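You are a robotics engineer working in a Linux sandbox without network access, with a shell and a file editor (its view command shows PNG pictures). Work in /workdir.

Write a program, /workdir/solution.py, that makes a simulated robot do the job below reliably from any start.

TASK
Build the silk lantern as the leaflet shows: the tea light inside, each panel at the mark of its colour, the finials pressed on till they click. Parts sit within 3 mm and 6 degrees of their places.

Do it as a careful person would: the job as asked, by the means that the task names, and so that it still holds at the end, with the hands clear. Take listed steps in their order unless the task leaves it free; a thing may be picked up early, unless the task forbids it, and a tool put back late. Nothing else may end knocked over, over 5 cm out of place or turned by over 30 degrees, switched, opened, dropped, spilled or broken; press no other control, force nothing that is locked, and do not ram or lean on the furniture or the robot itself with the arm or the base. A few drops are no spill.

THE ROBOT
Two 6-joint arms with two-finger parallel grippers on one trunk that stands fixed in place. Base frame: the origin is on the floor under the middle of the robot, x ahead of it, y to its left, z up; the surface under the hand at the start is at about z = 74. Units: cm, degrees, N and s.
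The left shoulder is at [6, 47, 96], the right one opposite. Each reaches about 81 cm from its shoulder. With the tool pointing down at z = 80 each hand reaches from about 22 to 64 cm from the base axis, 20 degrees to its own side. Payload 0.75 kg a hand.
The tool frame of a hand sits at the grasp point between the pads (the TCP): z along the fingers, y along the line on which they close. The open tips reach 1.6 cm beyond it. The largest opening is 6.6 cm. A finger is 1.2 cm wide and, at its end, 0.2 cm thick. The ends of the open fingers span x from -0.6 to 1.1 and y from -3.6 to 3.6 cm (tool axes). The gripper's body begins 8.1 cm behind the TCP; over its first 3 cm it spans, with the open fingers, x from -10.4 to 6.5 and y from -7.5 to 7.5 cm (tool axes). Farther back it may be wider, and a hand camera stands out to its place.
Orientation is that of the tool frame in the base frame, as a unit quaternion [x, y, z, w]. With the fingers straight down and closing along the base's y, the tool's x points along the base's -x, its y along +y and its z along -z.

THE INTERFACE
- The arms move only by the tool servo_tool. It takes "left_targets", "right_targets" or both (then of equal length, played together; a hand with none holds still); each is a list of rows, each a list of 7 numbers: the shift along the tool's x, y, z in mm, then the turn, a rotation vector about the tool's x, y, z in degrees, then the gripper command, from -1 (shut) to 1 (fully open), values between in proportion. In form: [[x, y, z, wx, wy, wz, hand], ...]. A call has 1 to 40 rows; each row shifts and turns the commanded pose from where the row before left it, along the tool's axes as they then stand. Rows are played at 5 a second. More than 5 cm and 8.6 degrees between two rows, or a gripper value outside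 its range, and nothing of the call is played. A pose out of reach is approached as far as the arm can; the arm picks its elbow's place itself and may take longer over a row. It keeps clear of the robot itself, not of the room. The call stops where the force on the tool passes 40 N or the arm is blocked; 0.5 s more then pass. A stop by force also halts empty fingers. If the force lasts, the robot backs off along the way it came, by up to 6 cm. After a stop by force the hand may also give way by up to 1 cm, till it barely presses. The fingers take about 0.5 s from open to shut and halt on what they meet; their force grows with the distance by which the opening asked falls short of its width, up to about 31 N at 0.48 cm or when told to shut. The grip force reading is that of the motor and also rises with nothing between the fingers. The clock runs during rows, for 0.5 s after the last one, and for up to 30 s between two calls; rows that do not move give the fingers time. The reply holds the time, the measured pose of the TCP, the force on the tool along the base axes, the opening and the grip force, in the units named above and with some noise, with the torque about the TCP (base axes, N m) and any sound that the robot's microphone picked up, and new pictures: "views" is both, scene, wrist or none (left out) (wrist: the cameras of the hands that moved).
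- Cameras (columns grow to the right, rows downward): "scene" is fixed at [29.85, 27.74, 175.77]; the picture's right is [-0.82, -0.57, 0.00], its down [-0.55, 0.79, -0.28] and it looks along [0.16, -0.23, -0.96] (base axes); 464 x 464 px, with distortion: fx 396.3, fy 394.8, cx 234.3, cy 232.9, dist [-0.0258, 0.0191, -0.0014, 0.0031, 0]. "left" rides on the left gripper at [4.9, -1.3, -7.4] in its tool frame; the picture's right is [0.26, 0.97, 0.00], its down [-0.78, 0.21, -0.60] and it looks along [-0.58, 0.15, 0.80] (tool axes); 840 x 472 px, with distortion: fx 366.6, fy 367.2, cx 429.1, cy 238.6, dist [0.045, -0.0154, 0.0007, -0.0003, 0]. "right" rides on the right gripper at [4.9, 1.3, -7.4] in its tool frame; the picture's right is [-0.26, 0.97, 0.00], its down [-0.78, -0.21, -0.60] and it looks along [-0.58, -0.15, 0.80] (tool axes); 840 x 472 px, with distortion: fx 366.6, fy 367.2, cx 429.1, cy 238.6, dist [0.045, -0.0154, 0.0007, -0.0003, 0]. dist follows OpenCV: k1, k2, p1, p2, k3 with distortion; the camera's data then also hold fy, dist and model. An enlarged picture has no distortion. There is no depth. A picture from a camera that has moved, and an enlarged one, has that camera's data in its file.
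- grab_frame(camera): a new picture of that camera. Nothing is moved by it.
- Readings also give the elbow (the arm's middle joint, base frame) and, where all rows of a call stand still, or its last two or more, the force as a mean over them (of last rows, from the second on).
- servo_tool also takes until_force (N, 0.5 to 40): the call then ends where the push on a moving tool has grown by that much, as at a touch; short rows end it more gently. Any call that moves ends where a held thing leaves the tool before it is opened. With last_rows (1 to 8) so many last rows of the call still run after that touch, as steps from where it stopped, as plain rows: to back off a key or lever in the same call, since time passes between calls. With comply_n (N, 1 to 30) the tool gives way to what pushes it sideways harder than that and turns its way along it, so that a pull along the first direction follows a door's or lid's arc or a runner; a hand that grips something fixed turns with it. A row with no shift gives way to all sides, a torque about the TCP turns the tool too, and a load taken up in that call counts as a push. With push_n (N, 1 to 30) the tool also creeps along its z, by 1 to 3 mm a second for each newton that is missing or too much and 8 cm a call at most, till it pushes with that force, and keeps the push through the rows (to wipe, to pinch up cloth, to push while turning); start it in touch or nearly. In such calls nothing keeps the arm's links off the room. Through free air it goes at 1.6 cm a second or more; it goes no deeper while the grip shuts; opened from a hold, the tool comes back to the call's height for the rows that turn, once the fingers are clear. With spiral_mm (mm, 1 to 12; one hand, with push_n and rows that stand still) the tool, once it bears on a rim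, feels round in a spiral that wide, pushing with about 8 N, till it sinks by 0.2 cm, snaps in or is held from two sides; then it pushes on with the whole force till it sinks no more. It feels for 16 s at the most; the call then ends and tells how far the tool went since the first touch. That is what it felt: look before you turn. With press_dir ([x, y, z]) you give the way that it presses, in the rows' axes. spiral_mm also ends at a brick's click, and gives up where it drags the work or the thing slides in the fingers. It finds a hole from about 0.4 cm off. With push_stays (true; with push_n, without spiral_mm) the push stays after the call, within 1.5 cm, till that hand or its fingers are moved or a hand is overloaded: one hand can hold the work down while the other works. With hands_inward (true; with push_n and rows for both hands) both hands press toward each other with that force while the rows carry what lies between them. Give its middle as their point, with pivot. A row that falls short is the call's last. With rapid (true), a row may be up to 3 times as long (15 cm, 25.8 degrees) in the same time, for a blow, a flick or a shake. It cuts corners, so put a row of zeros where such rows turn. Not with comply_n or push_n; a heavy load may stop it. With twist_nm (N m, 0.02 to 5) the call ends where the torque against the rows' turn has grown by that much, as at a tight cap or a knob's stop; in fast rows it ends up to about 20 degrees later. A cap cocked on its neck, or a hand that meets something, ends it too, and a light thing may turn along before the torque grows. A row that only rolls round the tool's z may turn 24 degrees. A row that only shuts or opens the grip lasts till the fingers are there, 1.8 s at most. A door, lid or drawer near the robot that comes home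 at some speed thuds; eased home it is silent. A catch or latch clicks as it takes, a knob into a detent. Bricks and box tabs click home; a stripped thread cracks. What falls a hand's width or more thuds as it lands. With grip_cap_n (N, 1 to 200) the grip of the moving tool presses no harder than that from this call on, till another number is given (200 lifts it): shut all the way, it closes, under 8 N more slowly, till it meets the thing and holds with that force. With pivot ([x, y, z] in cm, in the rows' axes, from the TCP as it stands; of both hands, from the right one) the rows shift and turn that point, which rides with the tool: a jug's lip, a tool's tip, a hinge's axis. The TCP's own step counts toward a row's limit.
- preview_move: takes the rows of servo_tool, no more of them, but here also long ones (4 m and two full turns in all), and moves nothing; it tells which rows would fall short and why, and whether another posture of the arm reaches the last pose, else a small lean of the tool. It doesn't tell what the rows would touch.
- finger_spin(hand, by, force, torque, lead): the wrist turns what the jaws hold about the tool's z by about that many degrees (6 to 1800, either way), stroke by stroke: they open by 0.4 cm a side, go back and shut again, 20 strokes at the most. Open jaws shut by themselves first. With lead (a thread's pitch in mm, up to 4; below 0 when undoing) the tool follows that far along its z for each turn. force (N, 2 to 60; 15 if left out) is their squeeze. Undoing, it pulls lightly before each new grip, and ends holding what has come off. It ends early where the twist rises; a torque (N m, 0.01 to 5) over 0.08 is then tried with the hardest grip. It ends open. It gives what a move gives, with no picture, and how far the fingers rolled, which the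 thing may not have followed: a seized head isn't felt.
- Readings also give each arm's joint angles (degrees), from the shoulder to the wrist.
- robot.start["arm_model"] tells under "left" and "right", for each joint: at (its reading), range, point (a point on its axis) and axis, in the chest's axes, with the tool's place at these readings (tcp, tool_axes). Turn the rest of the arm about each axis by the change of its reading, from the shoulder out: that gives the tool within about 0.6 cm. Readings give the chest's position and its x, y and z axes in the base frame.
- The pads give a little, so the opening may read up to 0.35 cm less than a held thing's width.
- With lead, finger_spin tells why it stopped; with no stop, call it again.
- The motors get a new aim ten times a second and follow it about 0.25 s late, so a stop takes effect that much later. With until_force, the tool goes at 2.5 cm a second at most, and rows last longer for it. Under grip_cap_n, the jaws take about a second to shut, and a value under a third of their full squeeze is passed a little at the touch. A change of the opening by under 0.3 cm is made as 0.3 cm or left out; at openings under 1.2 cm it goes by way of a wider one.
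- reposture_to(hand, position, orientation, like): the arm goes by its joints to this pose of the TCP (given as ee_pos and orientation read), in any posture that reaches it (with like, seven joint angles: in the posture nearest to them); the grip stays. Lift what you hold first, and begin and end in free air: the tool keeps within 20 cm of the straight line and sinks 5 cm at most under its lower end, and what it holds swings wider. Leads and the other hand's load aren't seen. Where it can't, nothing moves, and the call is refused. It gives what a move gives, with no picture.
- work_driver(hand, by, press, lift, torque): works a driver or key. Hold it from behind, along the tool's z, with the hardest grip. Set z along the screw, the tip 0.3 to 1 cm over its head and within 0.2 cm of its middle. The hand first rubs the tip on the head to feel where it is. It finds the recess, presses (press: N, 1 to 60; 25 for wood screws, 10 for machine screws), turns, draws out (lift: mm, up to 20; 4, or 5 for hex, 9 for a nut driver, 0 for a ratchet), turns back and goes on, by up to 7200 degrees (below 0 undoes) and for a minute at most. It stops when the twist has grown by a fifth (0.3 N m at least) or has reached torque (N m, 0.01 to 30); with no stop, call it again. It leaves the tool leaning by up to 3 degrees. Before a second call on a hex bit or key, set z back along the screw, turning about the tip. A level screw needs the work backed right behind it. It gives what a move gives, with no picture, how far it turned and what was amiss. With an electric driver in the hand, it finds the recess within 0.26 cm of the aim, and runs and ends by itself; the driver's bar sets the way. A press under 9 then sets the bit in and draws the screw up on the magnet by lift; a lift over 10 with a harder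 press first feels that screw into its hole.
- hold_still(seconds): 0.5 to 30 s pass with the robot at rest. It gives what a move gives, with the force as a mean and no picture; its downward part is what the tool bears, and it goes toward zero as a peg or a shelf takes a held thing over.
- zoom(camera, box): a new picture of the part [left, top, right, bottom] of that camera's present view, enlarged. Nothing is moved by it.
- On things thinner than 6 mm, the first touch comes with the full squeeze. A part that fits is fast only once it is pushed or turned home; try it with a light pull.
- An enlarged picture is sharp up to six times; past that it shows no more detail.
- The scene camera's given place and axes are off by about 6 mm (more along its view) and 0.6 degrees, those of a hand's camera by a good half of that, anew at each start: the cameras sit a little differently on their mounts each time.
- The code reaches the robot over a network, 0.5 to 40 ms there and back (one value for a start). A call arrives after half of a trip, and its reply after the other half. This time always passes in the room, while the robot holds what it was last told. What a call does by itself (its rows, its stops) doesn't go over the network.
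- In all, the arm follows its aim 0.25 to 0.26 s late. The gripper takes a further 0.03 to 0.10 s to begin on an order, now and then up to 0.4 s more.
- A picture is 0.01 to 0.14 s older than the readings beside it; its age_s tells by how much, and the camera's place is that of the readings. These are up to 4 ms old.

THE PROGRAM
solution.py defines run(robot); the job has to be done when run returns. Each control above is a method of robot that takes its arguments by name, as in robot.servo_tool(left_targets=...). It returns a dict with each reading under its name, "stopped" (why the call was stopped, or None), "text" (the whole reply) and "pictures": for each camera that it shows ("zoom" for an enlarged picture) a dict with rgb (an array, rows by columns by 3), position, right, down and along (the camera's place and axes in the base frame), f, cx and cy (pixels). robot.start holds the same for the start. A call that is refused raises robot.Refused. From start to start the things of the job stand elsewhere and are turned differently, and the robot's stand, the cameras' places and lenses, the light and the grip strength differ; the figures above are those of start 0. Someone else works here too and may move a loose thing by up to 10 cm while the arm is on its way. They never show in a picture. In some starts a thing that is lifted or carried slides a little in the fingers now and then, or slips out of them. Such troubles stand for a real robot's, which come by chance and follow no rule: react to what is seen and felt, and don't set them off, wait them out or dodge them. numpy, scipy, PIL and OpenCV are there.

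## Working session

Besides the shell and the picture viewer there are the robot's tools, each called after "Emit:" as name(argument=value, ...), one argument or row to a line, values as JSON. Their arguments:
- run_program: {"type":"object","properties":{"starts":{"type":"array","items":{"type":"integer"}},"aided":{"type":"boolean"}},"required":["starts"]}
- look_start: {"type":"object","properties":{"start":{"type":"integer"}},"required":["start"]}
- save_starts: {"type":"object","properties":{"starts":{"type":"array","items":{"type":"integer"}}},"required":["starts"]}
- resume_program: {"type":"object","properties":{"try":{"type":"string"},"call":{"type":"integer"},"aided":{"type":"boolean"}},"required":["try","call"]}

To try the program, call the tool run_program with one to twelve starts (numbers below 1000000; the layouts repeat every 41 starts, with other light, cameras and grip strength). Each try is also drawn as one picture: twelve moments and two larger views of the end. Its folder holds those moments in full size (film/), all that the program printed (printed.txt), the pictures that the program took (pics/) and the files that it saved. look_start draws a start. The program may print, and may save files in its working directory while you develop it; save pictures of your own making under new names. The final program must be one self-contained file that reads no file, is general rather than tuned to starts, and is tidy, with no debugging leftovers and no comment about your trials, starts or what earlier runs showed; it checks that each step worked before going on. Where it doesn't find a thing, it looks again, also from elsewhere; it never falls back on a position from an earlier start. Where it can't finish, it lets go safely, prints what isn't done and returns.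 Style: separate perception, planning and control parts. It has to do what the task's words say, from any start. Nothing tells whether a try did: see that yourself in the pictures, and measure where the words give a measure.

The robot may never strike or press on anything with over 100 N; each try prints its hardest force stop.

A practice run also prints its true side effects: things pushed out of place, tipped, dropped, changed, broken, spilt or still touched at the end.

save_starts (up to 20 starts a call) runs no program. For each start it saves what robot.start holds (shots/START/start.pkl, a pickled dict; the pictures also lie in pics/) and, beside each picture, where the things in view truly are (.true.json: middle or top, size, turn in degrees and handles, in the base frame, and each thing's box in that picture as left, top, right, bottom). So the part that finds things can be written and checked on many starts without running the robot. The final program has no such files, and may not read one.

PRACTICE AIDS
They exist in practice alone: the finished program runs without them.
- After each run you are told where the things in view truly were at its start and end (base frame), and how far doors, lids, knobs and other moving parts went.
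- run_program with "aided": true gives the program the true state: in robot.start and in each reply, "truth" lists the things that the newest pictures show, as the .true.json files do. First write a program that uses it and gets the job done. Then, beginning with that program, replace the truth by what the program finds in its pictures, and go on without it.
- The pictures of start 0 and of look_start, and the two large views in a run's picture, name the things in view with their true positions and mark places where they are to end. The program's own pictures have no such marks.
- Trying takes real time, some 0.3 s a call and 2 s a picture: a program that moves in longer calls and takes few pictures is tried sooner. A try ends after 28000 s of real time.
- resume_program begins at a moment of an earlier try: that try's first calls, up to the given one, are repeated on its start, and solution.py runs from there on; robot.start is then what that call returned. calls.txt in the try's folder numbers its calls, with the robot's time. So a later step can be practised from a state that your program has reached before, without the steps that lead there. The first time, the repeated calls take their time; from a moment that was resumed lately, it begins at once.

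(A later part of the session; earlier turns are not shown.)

```bash
cd /workdir && cat src/c_perception.py src/d_scene.py
```

```text
# =============================================================================
# Perception
# =============================================================================

# Materials by log red/green, log green/blue and log brightness against the table: mean and spread.
FEATURES = np.array([[1, -1, 0], [0, 1, -1], BRIGHT], np.float32)
MATERIALS = {"table": ((0, 0, -.05), (.022, .022, .3)), "finger": ((.1, -.03, -1.2), (.03, .03, .2)),
             "brown": ((.34, .12, -.53), (.05, .045, .2)), "wood": ((.28, .26, -.15), (.06, .06, .3)),
             "shade": ((.34, .3, -1.1), (.09, .12, .25)), "gold": ((.31, .69, -.28), (.06, .11, .3)),
             "white": ((.12, -.02, .3), (.04, .04, .2)), "flame": ((.27, .38, -.07), (.06, .08, .25)),
             "yellow": ((.22, 1.08, -.3), (.07, .22, .35)), "red": ((1.2, -.1, -.7), (.22, .12, .35)),
             "blue": ((-.39, -.6, -.5), (.12, .12, .35)), "black": ((.14, -.05, -1.2), (.05, .05, .3))}


class View:
    """One picture of a hand camera. Points are given in the camera's frame."""

    BINS = 8

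    def __init__(self, picture):
        self.rgb = picture["rgb"]
        self.height, self.width = self.rgb.shape[:2]
        self.focal = np.array([picture["f"], picture.get("fy", picture["f"])])
        self.centre = np.array([picture["cx"], picture["cy"]]) - .5
        self.dist = np.array(picture.get("dist", np.zeros(5)), float)
        self.linear = (65535 * (np.arange(256) / 255) ** 2.2).astype(np.uint16)[self.rgb]
        self.hidden = np.zeros((self.height, self.width), np.uint8)
        self.reference = self.colour = self.distances = None

    def log_rgb(self):
        return np.log(cv2.GaussianBlur(self.rgb.astype(np.float32), (0, 0), 1.) + 12)

    def project(self, points):
        k1, k2, p1, p2, _ = self.dist
        depth = np.maximum(points[..., 2], .3)
        x, y = points[..., 0] / depth, points[..., 1] / depth
        r2 = np.minimum(x * x + y * y, 2.)
        gain = 1 + r2 * (k1 + r2 * k2)
        bent = np.stack([x * gain + 2 * p1 * x * y + p2 * (r2 + 2 * x * x),
                         y * gain + p1 * (r2 + 2 * y * y) + 2 * p2 * x * y], axis=-1)
        return bent * self.focal + self.centre

    def jacobian(self, points, origin):
        """Pixels per step of the body that carries the points, shape (n, 2, 6)."""
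        shifts = (self.project(points[:, None] + 1e-3 * np.eye(3)) - self.project(points)[:, None]) / 1e-3
        shifts = shifts.transpose(0, 2, 1)
        return np.concatenate([shifts, np.cross((points - origin)[:, None], shifts)], axis=2)

    def cover(self, points):
        hull = cv2.convexHull(np.clip(self.project(points), -5000, 5000).astype(np.int32))
        cv2.fillConvexPoly(self.hidden, hull, 1)
        cv2.polylines(self.hidden, [hull], True, 1, 9)

    def read(self, image, pixels):
        columns = np.clip(pixels[..., 0] + .5, 0, self.width - 1).astype(int)
        rows = np.clip(pixels[..., 1] + .5, 0, self.height - 1).astype(int)
        return image[rows, columns]

    def shows(self, pixels):
        inside = np.all((pixels > 3) & (pixels < [self.width - 4, self.height - 4]), axis=-1)
        return inside & (self.read(self.hidden, pixels) == 0)

    def balance(self, reference, finger_pixels):
        """Measures colours against the table's; if that is not known, the fingers tell it roughly."""
        features, reaches = cv2.transform(self.log_rgb(), FEATURES), (.025,)
        if reference is None:
            reference = np.median(self.read(features, finger_pixels), axis=0) - MATERIALS["finger"][0]
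            reaches = (.06, .03, .025)
        for reach in reaches:
            sample = features[::4, ::4][self.hidden[::4, ::4] == 0]
            sample = sample[np.all(np.abs(sample - reference) < (reach, reach, .7), axis=1)]
            if len(sample) > 600:
                reference = np.median(sample, axis=0)
        self.reference = reference.astype(np.float32)
        self.colour = (features - self.reference).astype(np.float16)

    def material(self, name, pixels=None):
        """How much some pixels, or all of them, look like the material, from 0 to 1."""
        if name.startswith("not "):
            return 1 - self.material(name[4:], pixels)
        mean, spread = np.array(MATERIALS[name], np.float32)
        away = ((self.colour if pixels is None else self.read(self.colour, pixels)) - mean) / spread
        return 1 / (1 + (np.einsum("...i,...i", away, away) / 5) ** 3)

    def pixels_of(self, name):
        return (self.material(name) > .5) & (self.hidden == 0)

    def rays(self, pixels):
        matrix = np.array([[self.focal[0], 0, self.centre[0]], [0, self.focal[1], self.centre[1]], [0, 0, 1]])
        flat = cv2.undistortPoints(pixels[:, None].astype(float), matrix, self.dist)[:, 0]
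        return np.c_[flat, np.ones(len(flat))]

    def edge_distances(self):
        """For each of several directions, the distance to the nearest edge, in quarter pixels."""
        if self.distances is None:
            log = self.log_rgb()
            dx, dy = (cv2.Sobel(log, cv2.CV_32F, *order, scale=1000 / 8) for order in ((1, 0), (0, 1)))
            edges = (cv2.Canny(dx.astype(np.int16), dy.astype(np.int16), 14, 30, L2gradient=True) > 0)
            edges &= self.hidden == 0
            doubled = np.arctan2(2 * (dx * dy)[edges].sum(1), (dx * dx - dy * dy)[edges].sum(1))
            maps = np.ones((self.BINS, self.height, self.width), np.uint8)
            for k in range(self.BINS):
                maps[k][edges] = np.abs(wrapped(doubled / 2 - k * np.pi / self.BINS, np.pi)) > 22 * DEG
            self.distances = np.array([cv2.convertScaleAbs(np.minimum(cv2.distanceTransform(m, cv2.DIST_L2, 3), 99), alpha=4)
                                       for m in maps])
        return self.distances

    def find_edges(self, pixels, normals, keys, reach):
        """The offset of the best edge near each pixel along its normal, and its contrast."""
        offsets = np.arange(-np.ceil(reach) - 3, np.ceil(reach) + 3.1, .5)
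        tangents = normals[:, ::-1] * [1, -1]
        line = pixels[:, None] + offsets[:, None] * normals[:, None]
        profile = np.mean([cv2.remap(self.linear, (line + along * tangents[:, None]).astype(np.float32),
                                     None, cv2.INTER_LINEAR, borderMode=cv2.BORDER_REPLICATE)
                           for along in (-1.5, -.5, .5, 1.5)], axis=0) / 65535
        slope = gaussian_filter1d(profile, 1.5, axis=1, order=1)
        level = gaussian_filter1d(profile, 3., axis=1) + .012
        relative, keyed = slope / level, np.any(keys, axis=1)[:, None]
        contrast = np.where(keyed, np.einsum("nkc,nc->nk", relative, keys), norm(relative, axis=2) / 3 ** .5)
        peaks = (contrast >= np.roll(contrast, 1, axis=1)) & (contrast >= np.roll(contrast, -1, axis=1))
        merit = np.sqrt(np.maximum(contrast, 0)) * np.exp(-(offsets / reach) ** 2)
        merit *= peaks & (np.abs(offsets) <= reach + .5)
        best, rows = np.clip(merit.argmax(axis=1), 4, len(offsets) - 5), np.arange(len(pixels))
        # Blur acts on linear light, so that is where the edge's exact place is taken from.
        direction = np.where(keyed, keys, relative[rows, best]) / level[rows, best]
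        rise = np.einsum("nkc,nc->nk", slope, direction)
        near = best[:, None] + np.arange(-2, 3)
        top = near[rows, rise[rows[:, None], near].argmax(axis=1)]
        before, peak, after = rise[rows, top - 1], rise[rows, top], rise[rows, top + 1]
        fraction = np.clip(.5 * (before - after) / np.minimum(before - 2 * peak + after, -1e-9), -1, 1)
        return offsets[top] + .5 * fraction, np.where(merit.max(axis=1) > 0, contrast[rows, best], 0)


def blocked(eye, points, boxes, shrink):
    """Which points lie behind one of the boxes, seen from the eye."""
    rays = points - eye
    rays = np.where(np.abs(rays) < 1e-9, 1e-9, rays)[:, None]
    half = boxes[:, 1] - shrink
    first, second = (boxes[:, 0] - half - eye) / rays, (boxes[:, 0] + half - eye) / rays
    enter, leave = np.minimum(first, second).max(axis=2), np.maximum(first, second).min(axis=2)
    return np.any((enter < leave) & (enter < 1) & (leave > 0), axis=1)


Fit = namedtuple("Fit", "pose information pull seen matched")


class Fitter:
    """Fits one shape to one view. Poses are in the camera's frame."""

    FLOOR = np.r_[[.008] * 3, [.04 * DEG] * 3]

    def __init__(self, view, shape, others=()):
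        self.view, self.shape, self.others = view, shape, others

    def in_sight(self, points, own_pose=None):
        """Which of some points nothing hides."""
        clear = self.view.shows(self.view.project(points)) & (points[:, 2] > 1.5)
        bodies = [(boxes, pose, -.04) for boxes, pose in self.others]
        if own_pose is not None and len(self.shape.boxes):
            bodies.append((self.shape.boxes, own_pose, .04))
        for boxes, pose, shrink in bodies:
            back = inverse(pose)
            clear[clear] = ~blocked(back[:3, 3], carry(back, points[clear]), boxes, shrink)
        return clear

    def likeness(self, poses, exact=False):
        """How well the colours agree at each of the poses, and what share of the spots is in sight."""
        view, shape = self.view, self.shape
        turned = poses[:, :3, :3].transpose(0, 2, 1)
        points = shape.spot @ turned + poses[:, None, :3, 3]
        pixels = view.project(points)
        facing = np.sum(points * (shape.facing @ turned), axis=2) <= 0
        shown = self.in_sight(points.reshape(-1, 3)).reshape(facing.shape) if exact else view.shows(pixels)
        shown &= facing
        scores = []
        for material in np.unique(shape.material):
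            these = shape.material == material
            values = view.material(material, pixels[:, these]) * shown[:, these]
            scores.append((values.sum(axis=1) + .25) / (shown[:, these].sum(axis=1) + .5))
        return np.prod(scores, axis=0) ** (1 / len(scores)), shown.sum(axis=1) / facing.sum(axis=1)

    def samples(self, pose):
        """The edge samples to be seen, their keys, and the pixels of edge each stands for."""
        shape = self.shape
        sight = inverse(pose)[:3, 3] - shape.point
        front1, front2 = np.sum(sight * shape.face1, axis=1) > 0, np.sum(sight * shape.face2, axis=1) > 0
        index = np.flatnonzero((front1 != front2) | (front1 & shape.crease))
        index = index[self.in_sight(carry(pose, shape.point[index]), pose)]
        ends = [self.view.project(carry(pose, shape.point[index] + sign * shape.length[index, None]
                                        * shape.tangent[index] / 2)) for sign in (1, -1)]
        lengths = norm(ends[0] - ends[1], axis=1)
        strides = np.floor(np.cumsum(np.minimum(lengths, 3)) / 3)
        keep = np.diff(strides, prepend=0) > 0
        index, lengths = index[keep], np.maximum(lengths[keep], 3)
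        flat = np.all(shape.face1[index] == shape.face2[index], axis=1)
        keyed = flat | (front1 != front2)[index]
        return index, shape.key[index] * keyed[:, None], lengths

    def traces(self, pose, index):
        """Pixels, edge normals (towards the keyed side) and Jacobians of some samples."""
        points = carry(pose, self.shape.point[index])
        jacobian = self.view.jacobian(points, pose[:3, 3])
        tangents, sides = (np.einsum("nij,nj->ni", jacobian[:, :, :3], vectors[index] @ pose[:3, :3].T)
                           for vectors in (self.shape.tangent, self.shape.side))
        normals = tangents[:, ::-1] * [1, -1] / (norm(tangents, axis=1, keepdims=True) + 1e-9)
        normals *= np.where(np.sum(normals * sides, axis=1) < 0, -1, 1)[:, None]
        return self.view.project(points), normals, jacobian

    def search(self, prior, spread, rng):
        """A few poses within the prior's spread at which the outline lies on edges."""
        index, _, lengths = self.samples(prior)
        if len(index) < 6:
            return []
        index = index[np.searchsorted(np.cumsum(lengths), (np.arange(130) + .5) / 130 * lengths.sum())]
        _, _, jacobian = self.traces(prior, index)
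        root = np.linalg.cholesky(spread + 1e-10 * np.eye(6))
        pixels_per_sigma, axes = np.linalg.svd((jacobian @ root).reshape(-1, 6) / len(index) ** .5,
                                               full_matrices=False)[1:]
        if pixels_per_sigma[0] < 1.2:
            return [prior]
        root = root @ axes.T
        cloud = rng.normal(size=(int(np.clip(400 * pixels_per_sigma[0], 1200, 6000)), 6)) * 1.3
        blur = max(2., .45 * pixels_per_sigma[0])
        while True:
            scores = self.chamfer(prior, index, cloud @ root.T, blur) - .004 * np.sum(cloud ** 2, axis=1)
            cloud = cloud[np.argsort(-scores)]
            leaders = cloud[distinct(cloud[:400] * pixels_per_sigma, blur, 40)]
            if blur < 1.6:
                break
            blur *= .62
            jitter = np.minimum(blur / (pixels_per_sigma + 1e-9), .6)
            parents = leaders[(rng.random(1000) ** 2 * len(leaders)).astype(int)]
            cloud = np.vstack([leaders, parents + rng.normal(size=parents.shape) * jitter * .7])
        leaders = leaders[distinct(leaders * pixels_per_sigma, 3., 3)]
        return [prior] + [nudged(prior, root @ leader) for leader in leaders]

    def chamfer(self, pose, index, steps, blur):
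        """How well the samples lie on edges of their direction after each of the steps."""
        view, normals = self.view, self.traces(pose, index)[1]
        bins = np.round(np.arctan2(normals[:, 1], normals[:, 0]) / np.pi * view.BINS).astype(int) % view.BINS
        turns = Rotation.from_rotvec(steps[:, 3:]).as_matrix() @ pose[:3, :3]
        points = self.shape.point[index] @ turns.transpose(0, 2, 1) + (pose[:3, 3] + steps[:, :3])[:, None]
        pixels = view.project(points.astype(np.float32))
        columns = np.clip(pixels[..., 0] + .5, 0, view.width - 1).astype(int)
        rows = np.clip(pixels[..., 1] + .5, 0, view.height - 1).astype(int)
        closeness = 1 / (1 + (view.edge_distances()[bins, rows, columns] / (4 * blur)) ** 2)
        return np.where(view.shows(pixels), closeness, .3).mean(axis=1)

    def refine(self, pose, prior, spread):
        """Pulls the shape onto the nearest edges."""
        stiffness = np.linalg.inv(spread + 1e-10 * np.eye(6))
        for stage, reach in enumerate((3.5, 2.5, 2., 1.5)):
            if stage in (0, 2):
                index, keys, lengths = self.samples(pose)
                if len(index) < 6:
                    return None
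            pixels, normals, jacobian = self.traces(pose, index)
            offsets, contrast = self.view.find_edges(pixels, normals, keys, reach)
            rows = np.einsum("ni,nij->nj", normals, jacobian)
            trust = contrast ** 2 / (contrast ** 2 + .012 ** 2)
            away, step = step_between(prior, pose), np.zeros(6)
            for tolerance in (reach, .6 * reach, .45 * reach):
                weights = trust / (1 + ((offsets - rows @ step) / tolerance) ** 2) ** 2
                # The samples of one line share their bias, so a long line counts for little more.
                shared = np.bincount(self.shape.line[index], weights)[self.shape.line[index]]
                weights /= .4 ** 2 + shared * .2 ** 2
                information = (rows.T * weights) @ rows
                pull = (rows.T * weights) @ offsets
                step = np.linalg.solve(information + stiffness, pull - stiffness @ away)
            pose = nudged(pose, step)
        hits = trust * np.exp(-.5 * ((offsets - rows @ step) / .8) ** 2)
        self.debug = pixels, hits, offsets - rows @ step, index, contrast
        soften = np.linalg.inv(2 * np.eye(6) + information * self.FLOOR ** 2)
        return Fit(pose, soften @ information, soften @ (pull - information @ step), lengths.sum(),
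                   hits @ lengths / lengths.sum())

    def locate(self, prior, spread, rng):
        """The best fit within the prior's spread, or None if too little would be in sight."""
        stiffness = np.linalg.inv(spread + 1e-10 * np.eye(6))

        def merit(fit):
            away = step_between(prior, fit.pose)
            return fit.matched - .004 * away @ stiffness @ away

        fits = [self.refine(pose, prior, spread) for pose in self.search(prior, spread, rng)]
        return max(filter(None, fits), key=merit, default=None)


def distinct(points, spacing, most):
    """Indices of the first points that keep the spacing from those before them."""
    free, chosen = np.ones(len(points), bool), []
    while free.any() and len(chosen) < most:
        chosen.append(free.argmax())
        free &= norm(points - points[chosen[-1]], axis=1) > spacing
    return chosen


def doubt(shift, angle, offset=(0, 0, 0)):
    """The covariance of a pose that lies at `offset` from a point known to so many cm and degrees."""
    root = lever(offset) * np.r_[np.broadcast_to(shift, 3), np.broadcast_to(angle, 3) * DEG]
    return root @ root.T


class Node:
    """A pose that the filter estimates, relative to its parent or else to the robot's base."""

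    def __init__(self, scene):
        self.scene, self.parent, self.local = scene, None, np.eye(4)
        self.block = slice(6 * len(scene.nodes), 6 * len(scene.nodes) + 6)
        scene.nodes.append(self)
        scene.covariance = np.pad(scene.covariance, (0, 6))

    def pose(self):
        return self.parent.pose() @ self.local if self.parent else self.local

    def jacobian(self):
        """The step of the pose for a step of the filter's state."""
        if self.parent:
            rotation = self.parent.pose()[:3, :3]
            jacobian = lever(rotation @ self.local[:3, 3]) @ self.parent.jacobian()
        else:
            rotation, jacobian = np.eye(3), np.zeros((6, len(self.scene.covariance)))
        jacobian[:, self.block] = both_axes(rotation)
        return jacobian

    def correct(self, step):
        self.local = nudged(self.local, step)

    def fade(self, keep):
        self.scene.covariance[self.block] *= keep
        self.scene.covariance[:, self.block] *= keep

    def loosen(self, spread):
        self.scene.covariance[self.block, self.block] += spread

    def reset(self, parent, local, spread):
        self.parent, self.local = parent, local
        self.fade(0)
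        self.loosen(spread)


class Thing(Node):
    """A part or a board. Its slack is how far it may shift without being lost from sight."""

    def __init__(self, scene, name, kind, shape):
        super().__init__(scene)
        self.name, self.kind, self.shape = name, kind, shape
        self.known, self.slack = False, None

    def put(self, parent, local, spread, slack):
        self.reset(parent, local, spread)
        self.known, self.slack = True, slack

    def centre(self):
        return carry(self.pose(), self.shape.middle)


class Limb(Node):
    """An arm's readings and their errors: an offset in each joint, a little flex, the camera's mount."""

    OFFSETS = np.array([1., .7, .7, 2.2, 1.5, 3.]) * DEG
    FLEX = doubt(.08, .2)

    def __init__(self, scene, name, start):
        super().__init__(scene)
        self.name, self.kinematics = name, Kinematics(name)
        self.offsets, self.joints = np.zeros(6), None
        self.loosen(np.diag(self.OFFSETS ** 2))
        self.tool, self.camera, self.fingers = Node(scene), Node(scene), Node(scene)
        self.tool.reset(self, np.eye(4), self.FLEX)
        self.fingers.reset(self.tool, np.eye(4), doubt(.03, .1))
        picture = start["pictures"][name]
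        axes = Rotation.from_matrix(np.array([picture[axis] for axis in ("right", "down", "along")]).T)
        mount = inverse(self.read_pose(start)) @ pose_of(picture["position"], axes.as_matrix())
        self.camera.reset(self.tool, mount, doubt(.35, .3))
        self.read(start)

    def read_pose(self, reply):
        return pose_of(reply[self.name + "_ee_pos"],
                       Rotation.from_quat(reply[self.name + "_orientation"]).as_matrix())

    def read(self, reply):
        """Takes the joint angles from a reply; they and the pose are both rounded, so both are used."""
        rough = self.kinematics.from_readings(reply[self.name + "_joint angles"])
        pose, jacobian = self.kinematics.chain(rough)
        weights = np.diag(doubt(.005, .04)) ** -.5
        self.assume(rough + np.linalg.lstsq(
            np.vstack([jacobian * weights[:, None], np.eye(6) / (.03 * DEG)]),
            np.r_[step_between(pose, self.read_pose(reply)) * weights, np.zeros(6)], rcond=None)[0])
        self.gap = reply[self.name + "_finger_gap"]
        self.force = np.array(reply.get(self.name + "_mean force", reply[self.name + "_wrist_force"]))

    def assume(self, joints):
        """The farther the joints go, the less is known of the flex."""
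        if self.joints is not None:
            keep = np.exp(-np.abs(joints - self.joints) @ [1, 1, 1, .5, .5, .3] / (60 * DEG))
            self.tool.local = between(np.eye(4), self.tool.local, keep)
            self.tool.fade(keep)
            self.tool.loosen(self.FLEX * (1 - keep ** 2))
        self.joints = joints

    def pose(self):
        return self.kinematics.tool(self.joints + self.offsets)

    def jacobian(self):
        jacobian = np.zeros((6, len(self.scene.covariance)))
        jacobian[:, self.block] = self.kinematics.chain(self.joints + self.offsets)[1]
        return jacobian

    def correct(self, step):
        self.offsets = self.offsets + step

    def joints_for(self, poses):
        """The joint readings at which the tool truly has these poses."""
        return self.kinematics.solve(poses @ inverse(self.tool.local)) - self.offsets

    def above(self, tool, height):
        """A pose over another and a little inward, from which shoulder and elbow both go down to it."""
        inward = (self.kinematics.shoulder - tool[:3, 3]) * (1, 1, 0)
        return shifted(tool, EZ * height + .25 * max(height - .8, 0) * inward / norm(inward))

    def tool_at(self, joints):
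        return self.kinematics.tool(joints + self.offsets) @ self.tool.local


class Scene:
    """A Kalman filter over the errors of both arms and the poses of all things."""

    def __init__(self, start):
        self.nodes, self.covariance = [], np.zeros((0, 0))
        self.limbs = {name: Limb(self, name, start) for name in ("left", "right")}
        post, finial = post_shape(), finial_shape()
        self.base = Thing(self, "base", "base", base_shape())
        self.boards = [Thing(self, "post board", "board", board_shape(14, 11.5)),
                       Thing(self, "panel board", "board", board_shape(14, 7.5))]
        self.light = Thing(self, "tea light", "light", light_shape())
        self.posts = [Thing(self, "post", "post", post) for _ in range(4)]
        self.panels = {colour: Thing(self, colour + " panel", "panel", panel_shape(colour))
                       for colour in COLOURS}
        self.frame = Thing(self, "top frame", "frame", frame_shape())
        self.finials = [Thing(self, "finial", "finial", finial) for _ in range(4)]
        self.things = [node for node in self.nodes if isinstance(node, Thing)]

    def read(self, reply):
        for limb in self.limbs.values():
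            limb.read(reply)

    @contextmanager
    def supposing(self):
        """Whatever is learnt within this block is forgotten after it."""
        covariance, states = self.covariance.copy(), [dict(vars(node)) for node in self.nodes]
        yield
        self.covariance = covariance
        for node, state in zip(self.nodes, states):
            vars(node).update(state)

    def known(self):
        return [thing for thing in self.things if thing.known]

    def held(self, limb):
        return [thing for thing in self.known() if thing.parent is limb.tool]

    def holder(self, thing):
        return next((limb for limb in self.limbs.values() if thing.known and thing.parent is limb.tool), None)

    def offset(self, thing, seat):
        """By how many cm and radians a part on the base misses a seat."""
        steps = np.array([step_between(seat, thing.local @ turned) for turned in thing.shape.symmetries])
        step = steps[norm(steps[:, 3:], axis=1).argmin()]
        return norm(step[:3]), norm(step[3:5] if thing.shape.round else step[3:])

    def sits(self, thing, seat):
        return thing.known and thing.parent is self.base and np.all(np.less(self.offset(thing, seat), (.25, 5.5 * DEG)))

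    def is_seated(self, thing):
        return any(self.sits(thing, seat) for seat in SEATS.get(thing.kind, ()))

    def free_seats(self, kind):
        return [seat for seat in SEATS[kind]
                if not any(self.sits(thing, seat) for thing in self.things if thing.kind == kind)]

    def relative(self, camera, node):
        """A node's pose in a camera's frame, and its Jacobian."""
        eye, pose = camera.pose(), node.pose()
        jacobian = node.jacobian() - lever(pose[:3, 3] - eye[:3, 3]) @ camera.jacobian()
        return inverse(eye) @ pose, both_axes(eye[:3, :3].T) @ jacobian

    def expect(self, camera, node):
        pose, jacobian = self.relative(camera, node)
        return pose, jacobian @ self.covariance @ jacobian.T

    def surprise(self, camera, node, fit):
        """Chi-square of a fit against what was expected."""
        pose, spread = self.expect(camera, node)
        away = step_between(pose, fit.pose)
        return away @ np.linalg.solve(np.eye(6) + fit.information @ spread, fit.information) @ away

    def absorb(self, camera, node, fit):
        total = np.zeros(len(self.covariance))
        for _ in range(3):
            pose, jacobian = self.relative(camera, node)
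            across = self.covariance @ jacobian.T
            gain = across @ np.linalg.inv(np.eye(6) + fit.information @ jacobian @ across)
            step = gain @ (fit.information @ (step_between(pose, fit.pose) + jacobian @ total) + fit.pull)
            for each in self.nodes:
                each.correct((step - total)[each.block])
            total = step
        self.covariance -= gain @ fit.information @ across.T
        self.covariance = (self.covariance + self.covariance.T) / 2

    def solids(self, but=()):
        """The boxes and poses of all known things and of both hands."""
        solids = [(thing.shape.boxes, thing.pose()) for thing in self.known() if thing not in but]
        return solids + [(Gripper.boxes(limb.gap), limb.tool.pose())
                         for limb in self.limbs.values() if limb not in but]

    def ground(self, points):
        """The height of the table or of a board under each point."""
        heights = np.full(len(points), TABLE)
        for board in self.boards:
            if board.known:
                inside = np.abs(carry(inverse(board.pose()), points)[:, :2]) < board.shape.boxes[0, 1, :2]
                heights[inside.all(axis=1)] = TABLE + BOARD_THICK
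        return heights
```

```bash
cd /workdir && cat src/e_eyes.py
```

```text
def lying(height, radius, tip=90):
    """The pose of a turned or square part on its side, its middle over the origin."""
    return pose_of(EZ * radius) @ spin(EY, tip * DEG) @ pose_of(-EZ * height / 2)


# The ways in which a thing may rest on the table or on a board: the pose, the doubt in its height
# and in its tilt, and a handicap for the unusual ones.
Rest = namedtuple("Rest", "pose height tilt odds", defaults=(0,))
FLAT = Rest(np.eye(4), .02, .1)
RAISED = pose_of(EZ * BOARD_THICK / 2)
RESTS = {"base": [FLAT], "board": [FLAT],
         "light": [Rest(RAISED, .5, 14), Rest(RAISED @ lying(1.9, 1.9), .5, 10, -.06)],
         "post": [Rest(RAISED, .4, .1), Rest(RAISED @ lying(POST_HEIGHT, 1.1), .5, 5, -.04)],
         "panel": [Rest(pose_of(EZ * BOARD_THICK), .05, 2)],
         "frame": [Rest(pose_of(EZ * 2), .2, 1), Rest(RAISED, .5, 4, -.04)],
         "finial": [Rest(RAISED, .4, .1), Rest(RAISED @ lying(2.1, .9), .4, 4, -.03),
                    Rest(RAISED @ lying(2.1, 1.2, 125), .3, 12, -.06)]}
Trial = namedtuple("Trial", "score pose rest fits")
CONFIRMED = {"panel": .68, "board": .9}
WORK_AREA = np.array([(18, -58), (72, 58)])


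def flat_poses(cloud, z):
    """Poses from rows of x, y and yaw."""
    poses = np.tile(np.eye(4), (len(cloud), 1, 1))
    poses[:, :3, :3] = Rotation.from_rotvec(np.outer(cloud[:, 2], EZ)).as_matrix()
    poses[:, :2, 3], poses[:, 2, 3] = cloud[:, :2], z
    return poses


def table_grid(spacing, z=TABLE):
    axes = [np.arange(low, high, spacing) for low, high in WORK_AREA.T]
    return np.stack(np.meshgrid(*axes, [z], indexing="ij"), axis=-1)[:, :, 0]


class Eyes:
    """Turns pictures into knowledge of the scene."""

    CELL = .5

    def __init__(self, scene):
        self.scene, self.rng = scene, np.random.default_rng(0)
        self.lenses, self.table_views = {}, []
        self.marks = np.zeros((4, len(COLOURS)))

    def view(self, limb, picture):
        """Prepares a picture; the open fingers in the first one tell how the camera is mounted."""
        view, scene, first = View(picture), self.scene, self.lenses.get(limb.name)
        view.limb, view.joints = limb, limb.joints
        if not first:
            fitter = Fitter(view, Gripper.shape(limb.gap))
            fit = fitter.locate(*scene.expect(limb.camera, limb.fingers), self.rng)
            if fit and fit.matched > .7:
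                scene.absorb(limb.camera, limb.fingers, fit)
            self.lenses[limb.name] = view
        tool = inverse(limb.camera.local)
        for side in (1, -1):
            for sections in (Gripper.FINGER, Gripper.KNUCKLE):
                view.cover(carry(tool, Gripper.corners(sections, limb.gap, side)))
        fingers = [(.8, side * (limb.gap / 2 + .3), z) for side in (1, -1) for z in (0, -1, -2)]
        view.balance(first and first.reference, view.project(carry(tool, fingers)))
        self.table_views.append((limb, limb.joints, np.packbits(view.pixels_of("table"), axis=1)))
        return view

    @contextmanager
    def back_to(self, view):
        """Within this block the arm is taken to stand as it did for the picture."""
        now = view.limb.joints
        view.limb.assume(view.joints)
        yield
        view.limb.assume(now)

    def fitter(self, view, thing):
        back = inverse(view.limb.camera.pose())
        return Fitter(view, thing.shape, [(boxes, back @ pose)
                                          for boxes, pose in self.scene.solids(but=(thing, view.limb))])

    def measure(self, view, thing, slack):
        """The fit of a thing near its expected pose; False if it is not there, None if out of sight."""
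        scene, camera, fitter = self.scene, view.limb.camera, self.fitter(view, thing)
        prior, spread = scene.expect(camera, thing)
        if fitter.samples(prior)[2].sum() < 25 + 16 * thing.shape.radius:
            return None
        frame = inverse(camera.pose()) @ (thing.parent.pose() if thing.parent else np.eye(4))
        slack = both_axes(frame[:3, :3]) @ slack @ both_axes(frame[:3, :3]).T
        fit = fitter.locate(prior, spread + .02 * slack, self.rng)
        if slack.any() and (not fit or fit.matched < .7 or scene.surprise(camera, thing, fit) > 20):
            wide = fitter.locate(prior, spread + slack, self.rng)
            if wide and (not fit or wide.matched > fit.matched + .04):
                fit = wide
        self.note(view, thing, fitter, fit)
        return bool(fit and fit.matched + min(fitter.likeness(fit.pose[None], True)[0][0] - .5, 0) / 2 > .5) and fit

    def note(self, view, thing, fitter, fit):
        pass

    def track(self, view, thing):
        """Refines a known thing's pose. False if it is not there, None if the view cannot tell."""
        fit = self.measure(view, thing, thing.slack)
        if fit:
            if self.scene.surprise(view.limb.camera, thing, fit) > 20:
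                thing.loosen(thing.slack)
            self.accept(view, thing, fit)
        return fit and True

    def accept(self, view, thing, fit):
        self.scene.absorb(view.limb.camera, thing, fit)
        if thing is self.scene.base:
            fitter = self.fitter(view, thing)
            for votes, quarter in zip(self.marks, QUARTERS):
                points = carry(fit.pose @ quarter, [(6.45, y, PLATE_TOP + .03) for y in np.linspace(-1.4, 1.4, 5)])
                pixels = view.project(points[fitter.in_sight(points, fit.pose)])
                votes += [view.material(colour, pixels).sum() for colour in COLOURS]

    def mark_colours(self):
        """The colour on each side of the base, or None while that is in doubt."""
        orders = sorted(itertools.permutations(range(4)), key=lambda order: -self.marks[range(4), order].sum())
        lead = self.marks[range(4), orders[0]].sum() - self.marks[range(4), orders[1]].sum()
        return [COLOURS[k] for k in orders[0]] if lead > 3 else None

    def guesses(self, view, thing, rest, most):
        """A few poses of a thing at rest at which its colours agree with the picture."""
        fitter, shape, rng, count = self.fitter(view, thing), thing.shape, self.rng, 3000
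        eye, anchor = view.limb.camera.pose(), shape.material[0]
        rows, columns = np.nonzero(view.pixels_of(anchor))
        if len(rows) < 5:
            return []
        chosen = rng.integers(len(rows), size=count)
        rays = view.rays(np.c_[columns[chosen], rows[chosen]]) @ eye[:3, :3].T
        spots = carry(rest.pose, shape.spot[rng.choice(np.flatnonzero(shape.material == anchor), count)])
        yaws = rng.uniform(0, 2 * np.pi, count)
        hits = eye[:3, 3] + rays * ((TABLE + spots[:, 2] - eye[2, 3]) / np.minimum(rays[:, 2], -.3))[:, None]
        cloud = np.c_[(hits - Rotation.from_rotvec(np.outer(yaws, EZ)).apply(spots))[:, :2], yaws]
        sizes = max(1, shape.radius / 7) * np.array([1, 1, 1 / (norm(spots[:, :2], axis=1).max() + .3)])
        for jitter, children in ((.5, 25), (.25, 25), (.1, 3), (0, 0)):
            cloud = cloud[np.all((cloud[:, :2] > WORK_AREA[0]) & (cloud[:, :2] < WORK_AREA[1]), axis=1)]
            if not len(cloud):
                return []
            poses = flat_poses(cloud, TABLE) @ rest.pose
            scores, shown = fitter.likeness(inverse(eye) @ poses, exact=not children)
            scores *= np.minimum(shown / .75, 1)
            order = np.argsort(-scores)[:1500]
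            leaders = cloud[order[distinct(cloud[order, :2], .6, 50)]]
            if children:
                brood = np.repeat(leaders, children, axis=0)
                cloud = np.vstack([leaders, brood + rng.normal(size=brood.shape) * jitter * sizes])
        order = order[scores[order] > .55]
        return poses[order[distinct(cloud[order, :2], 1.8, most)]]

    def lay(self, thing, pose, rest):
        """Enters a thing at a guessed pose."""
        turning = 0 if thing.shape.round and rest is RESTS[thing.kind][0] else 3 + 20 / thing.shape.radius
        offset = pose[:3, 3] - carry(pose, thing.shape.middle)
        thing.put(None, pose, doubt((.6, .6, rest.height), (rest.tilt, rest.tilt, turning), offset),
                  doubt((.4, .4, rest.height / 2), (rest.tilt / 2, rest.tilt / 2, turning / 2), offset))

    def agreement(self, thing, pose, views):
        """How far the colours in all pictures bear out a guess; negative if they tell against it."""
        centre, radius = pose_of(carry(pose, thing.shape.middle)), thing.shape.radius
        cloud = self.rng.normal(size=(80, 3)) * (.35, .35, .3 / radius) * max(1, radius / 6)
        poses, total, weight = centre @ flat_poses(cloud, 0) @ inverse(centre) @ pose, 0, 1
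        for view in views:
            with self.back_to(view):
                fitter, seen = self.fitter(view, thing), inverse(view.limb.camera.pose()) @ poses
            scores, shown = fitter.likeness(seen)
            (score,), (shown,) = fitter.likeness(seen[[np.argmax(scores * np.minimum(shown, .75))]], exact=True)
            total, weight = total + shown ** 2 * (score - .45), weight + shown ** 2
        return total / weight

    def examine(self, thing, pose, rest, views):
        """How well the outline at a guess matches in two views, where it ends up, and the fits."""
        fits, misses = [], 0
        with self.scene.supposing():
            self.lay(thing, pose, rest)
            for view in views:
                with self.back_to(view):
                    fit = self.measure(view, thing, np.zeros((6, 6)))
                    if fit and fit.matched > .55 and self.scene.surprise(view.limb.camera, thing, fit) < 25:
                        self.scene.absorb(view.limb.camera, thing, fit)
                        fits.append((view, fit))
                    elif fit is not None:
                        misses += 1
                if len(fits) > 2 or misses > 2 * len(fits):
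                    break
            pose = thing.pose()
        return sum(sorted(fit.matched for _, fit in fits)[-2:]) / 2, pose, fits

    def find(self, things, views):
        """Looks all over some pictures for things of one shape whose poses are unknown.

        The places of promising guesses that could not be confirmed are returned.
        """
        thing, guesses, trials = things[0], [], []
        for rest, view in itertools.product(RESTS[thing.kind], views):
            with self.back_to(view):
                poses = self.guesses(view, thing, rest, len(things) + 1)
            guesses += [(self.agreement(thing, pose, views) + rest.odds, pose, rest, view) for pose in poses
                        if not self.is_taken(thing, pose)]
        for agreement, guess, rest, view in sorted(guesses, key=lambda entry: -entry[0]):
            centre = carry(guess, thing.shape.middle)
            nearby = [trial.score for trial in trials if trial.rest is rest
                      and norm(centre - carry(trial.pose, thing.shape.middle)) < 1.5]
            if agreement > .05 and len(trials) < 3 + 5 * len(things) and len(nearby) < 3 and max(nearby, default=0) < .9:
                matched, pose, fits = self.examine(thing, guess, rest, sorted(views, key=lambda other: other is not view))
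                trials.append(Trial(matched + agreement / 2, pose, rest, fits))
        trials.sort(key=lambda trial: -trial.score)
        self.trials = thing, trials
        for trial in trials:
            thing = next((each for each in things if not each.known), None)
            if thing and trial.score > CONFIRMED.get(thing.kind, .8) and not self.is_taken(thing, trial.pose):
                self.lay(thing, trial.pose, trial.rest)
                if thing is self.scene.base:
                    self.marks[:] = 0
                for view, fit in trial.fits:
                    with self.back_to(view):
                        self.accept(view, thing, fit)
        missing = [each for each in things if not each.known]
        return [carry(trial.pose, missing[0].shape.middle) for trial in trials
                if missing and not self.is_taken(missing[0], trial.pose)][:len(missing) + 1]

    def is_taken(self, thing, pose):
        """Whether the middle of a thing at that pose would lie within another thing."""
        centre = carry(pose, thing.shape.middle)
        for other in self.scene.known():
            if (other.kind == "board") == (thing.kind == "board"):
                away = np.abs(carry(inverse(other.pose()), centre) - other.shape.middle)
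                if np.all(away < np.abs(other.shape.point - other.shape.middle).max(axis=0) + .6):
                    return True
        return False

    def bare_table(self):
        """The cells of the work area in which the bare table top was seen."""
        cells = table_grid(self.CELL)
        bare = np.zeros(cells.shape[:2], np.uint8)
        for limb, joints, packed in self.table_views:
            lens, table = self.lenses[limb.name], np.unpackbits(packed, axis=1)
            points = carry(inverse(limb.tool_at(joints) @ limb.camera.local), cells)
            pixels = lens.project(points)
            inside = np.all((pixels > 0) & (pixels < (lens.width, lens.height)), axis=-1) & (points[..., 2] > 1)
            bare |= inside & (lens.read(table, pixels) > 0)
        return bare
```

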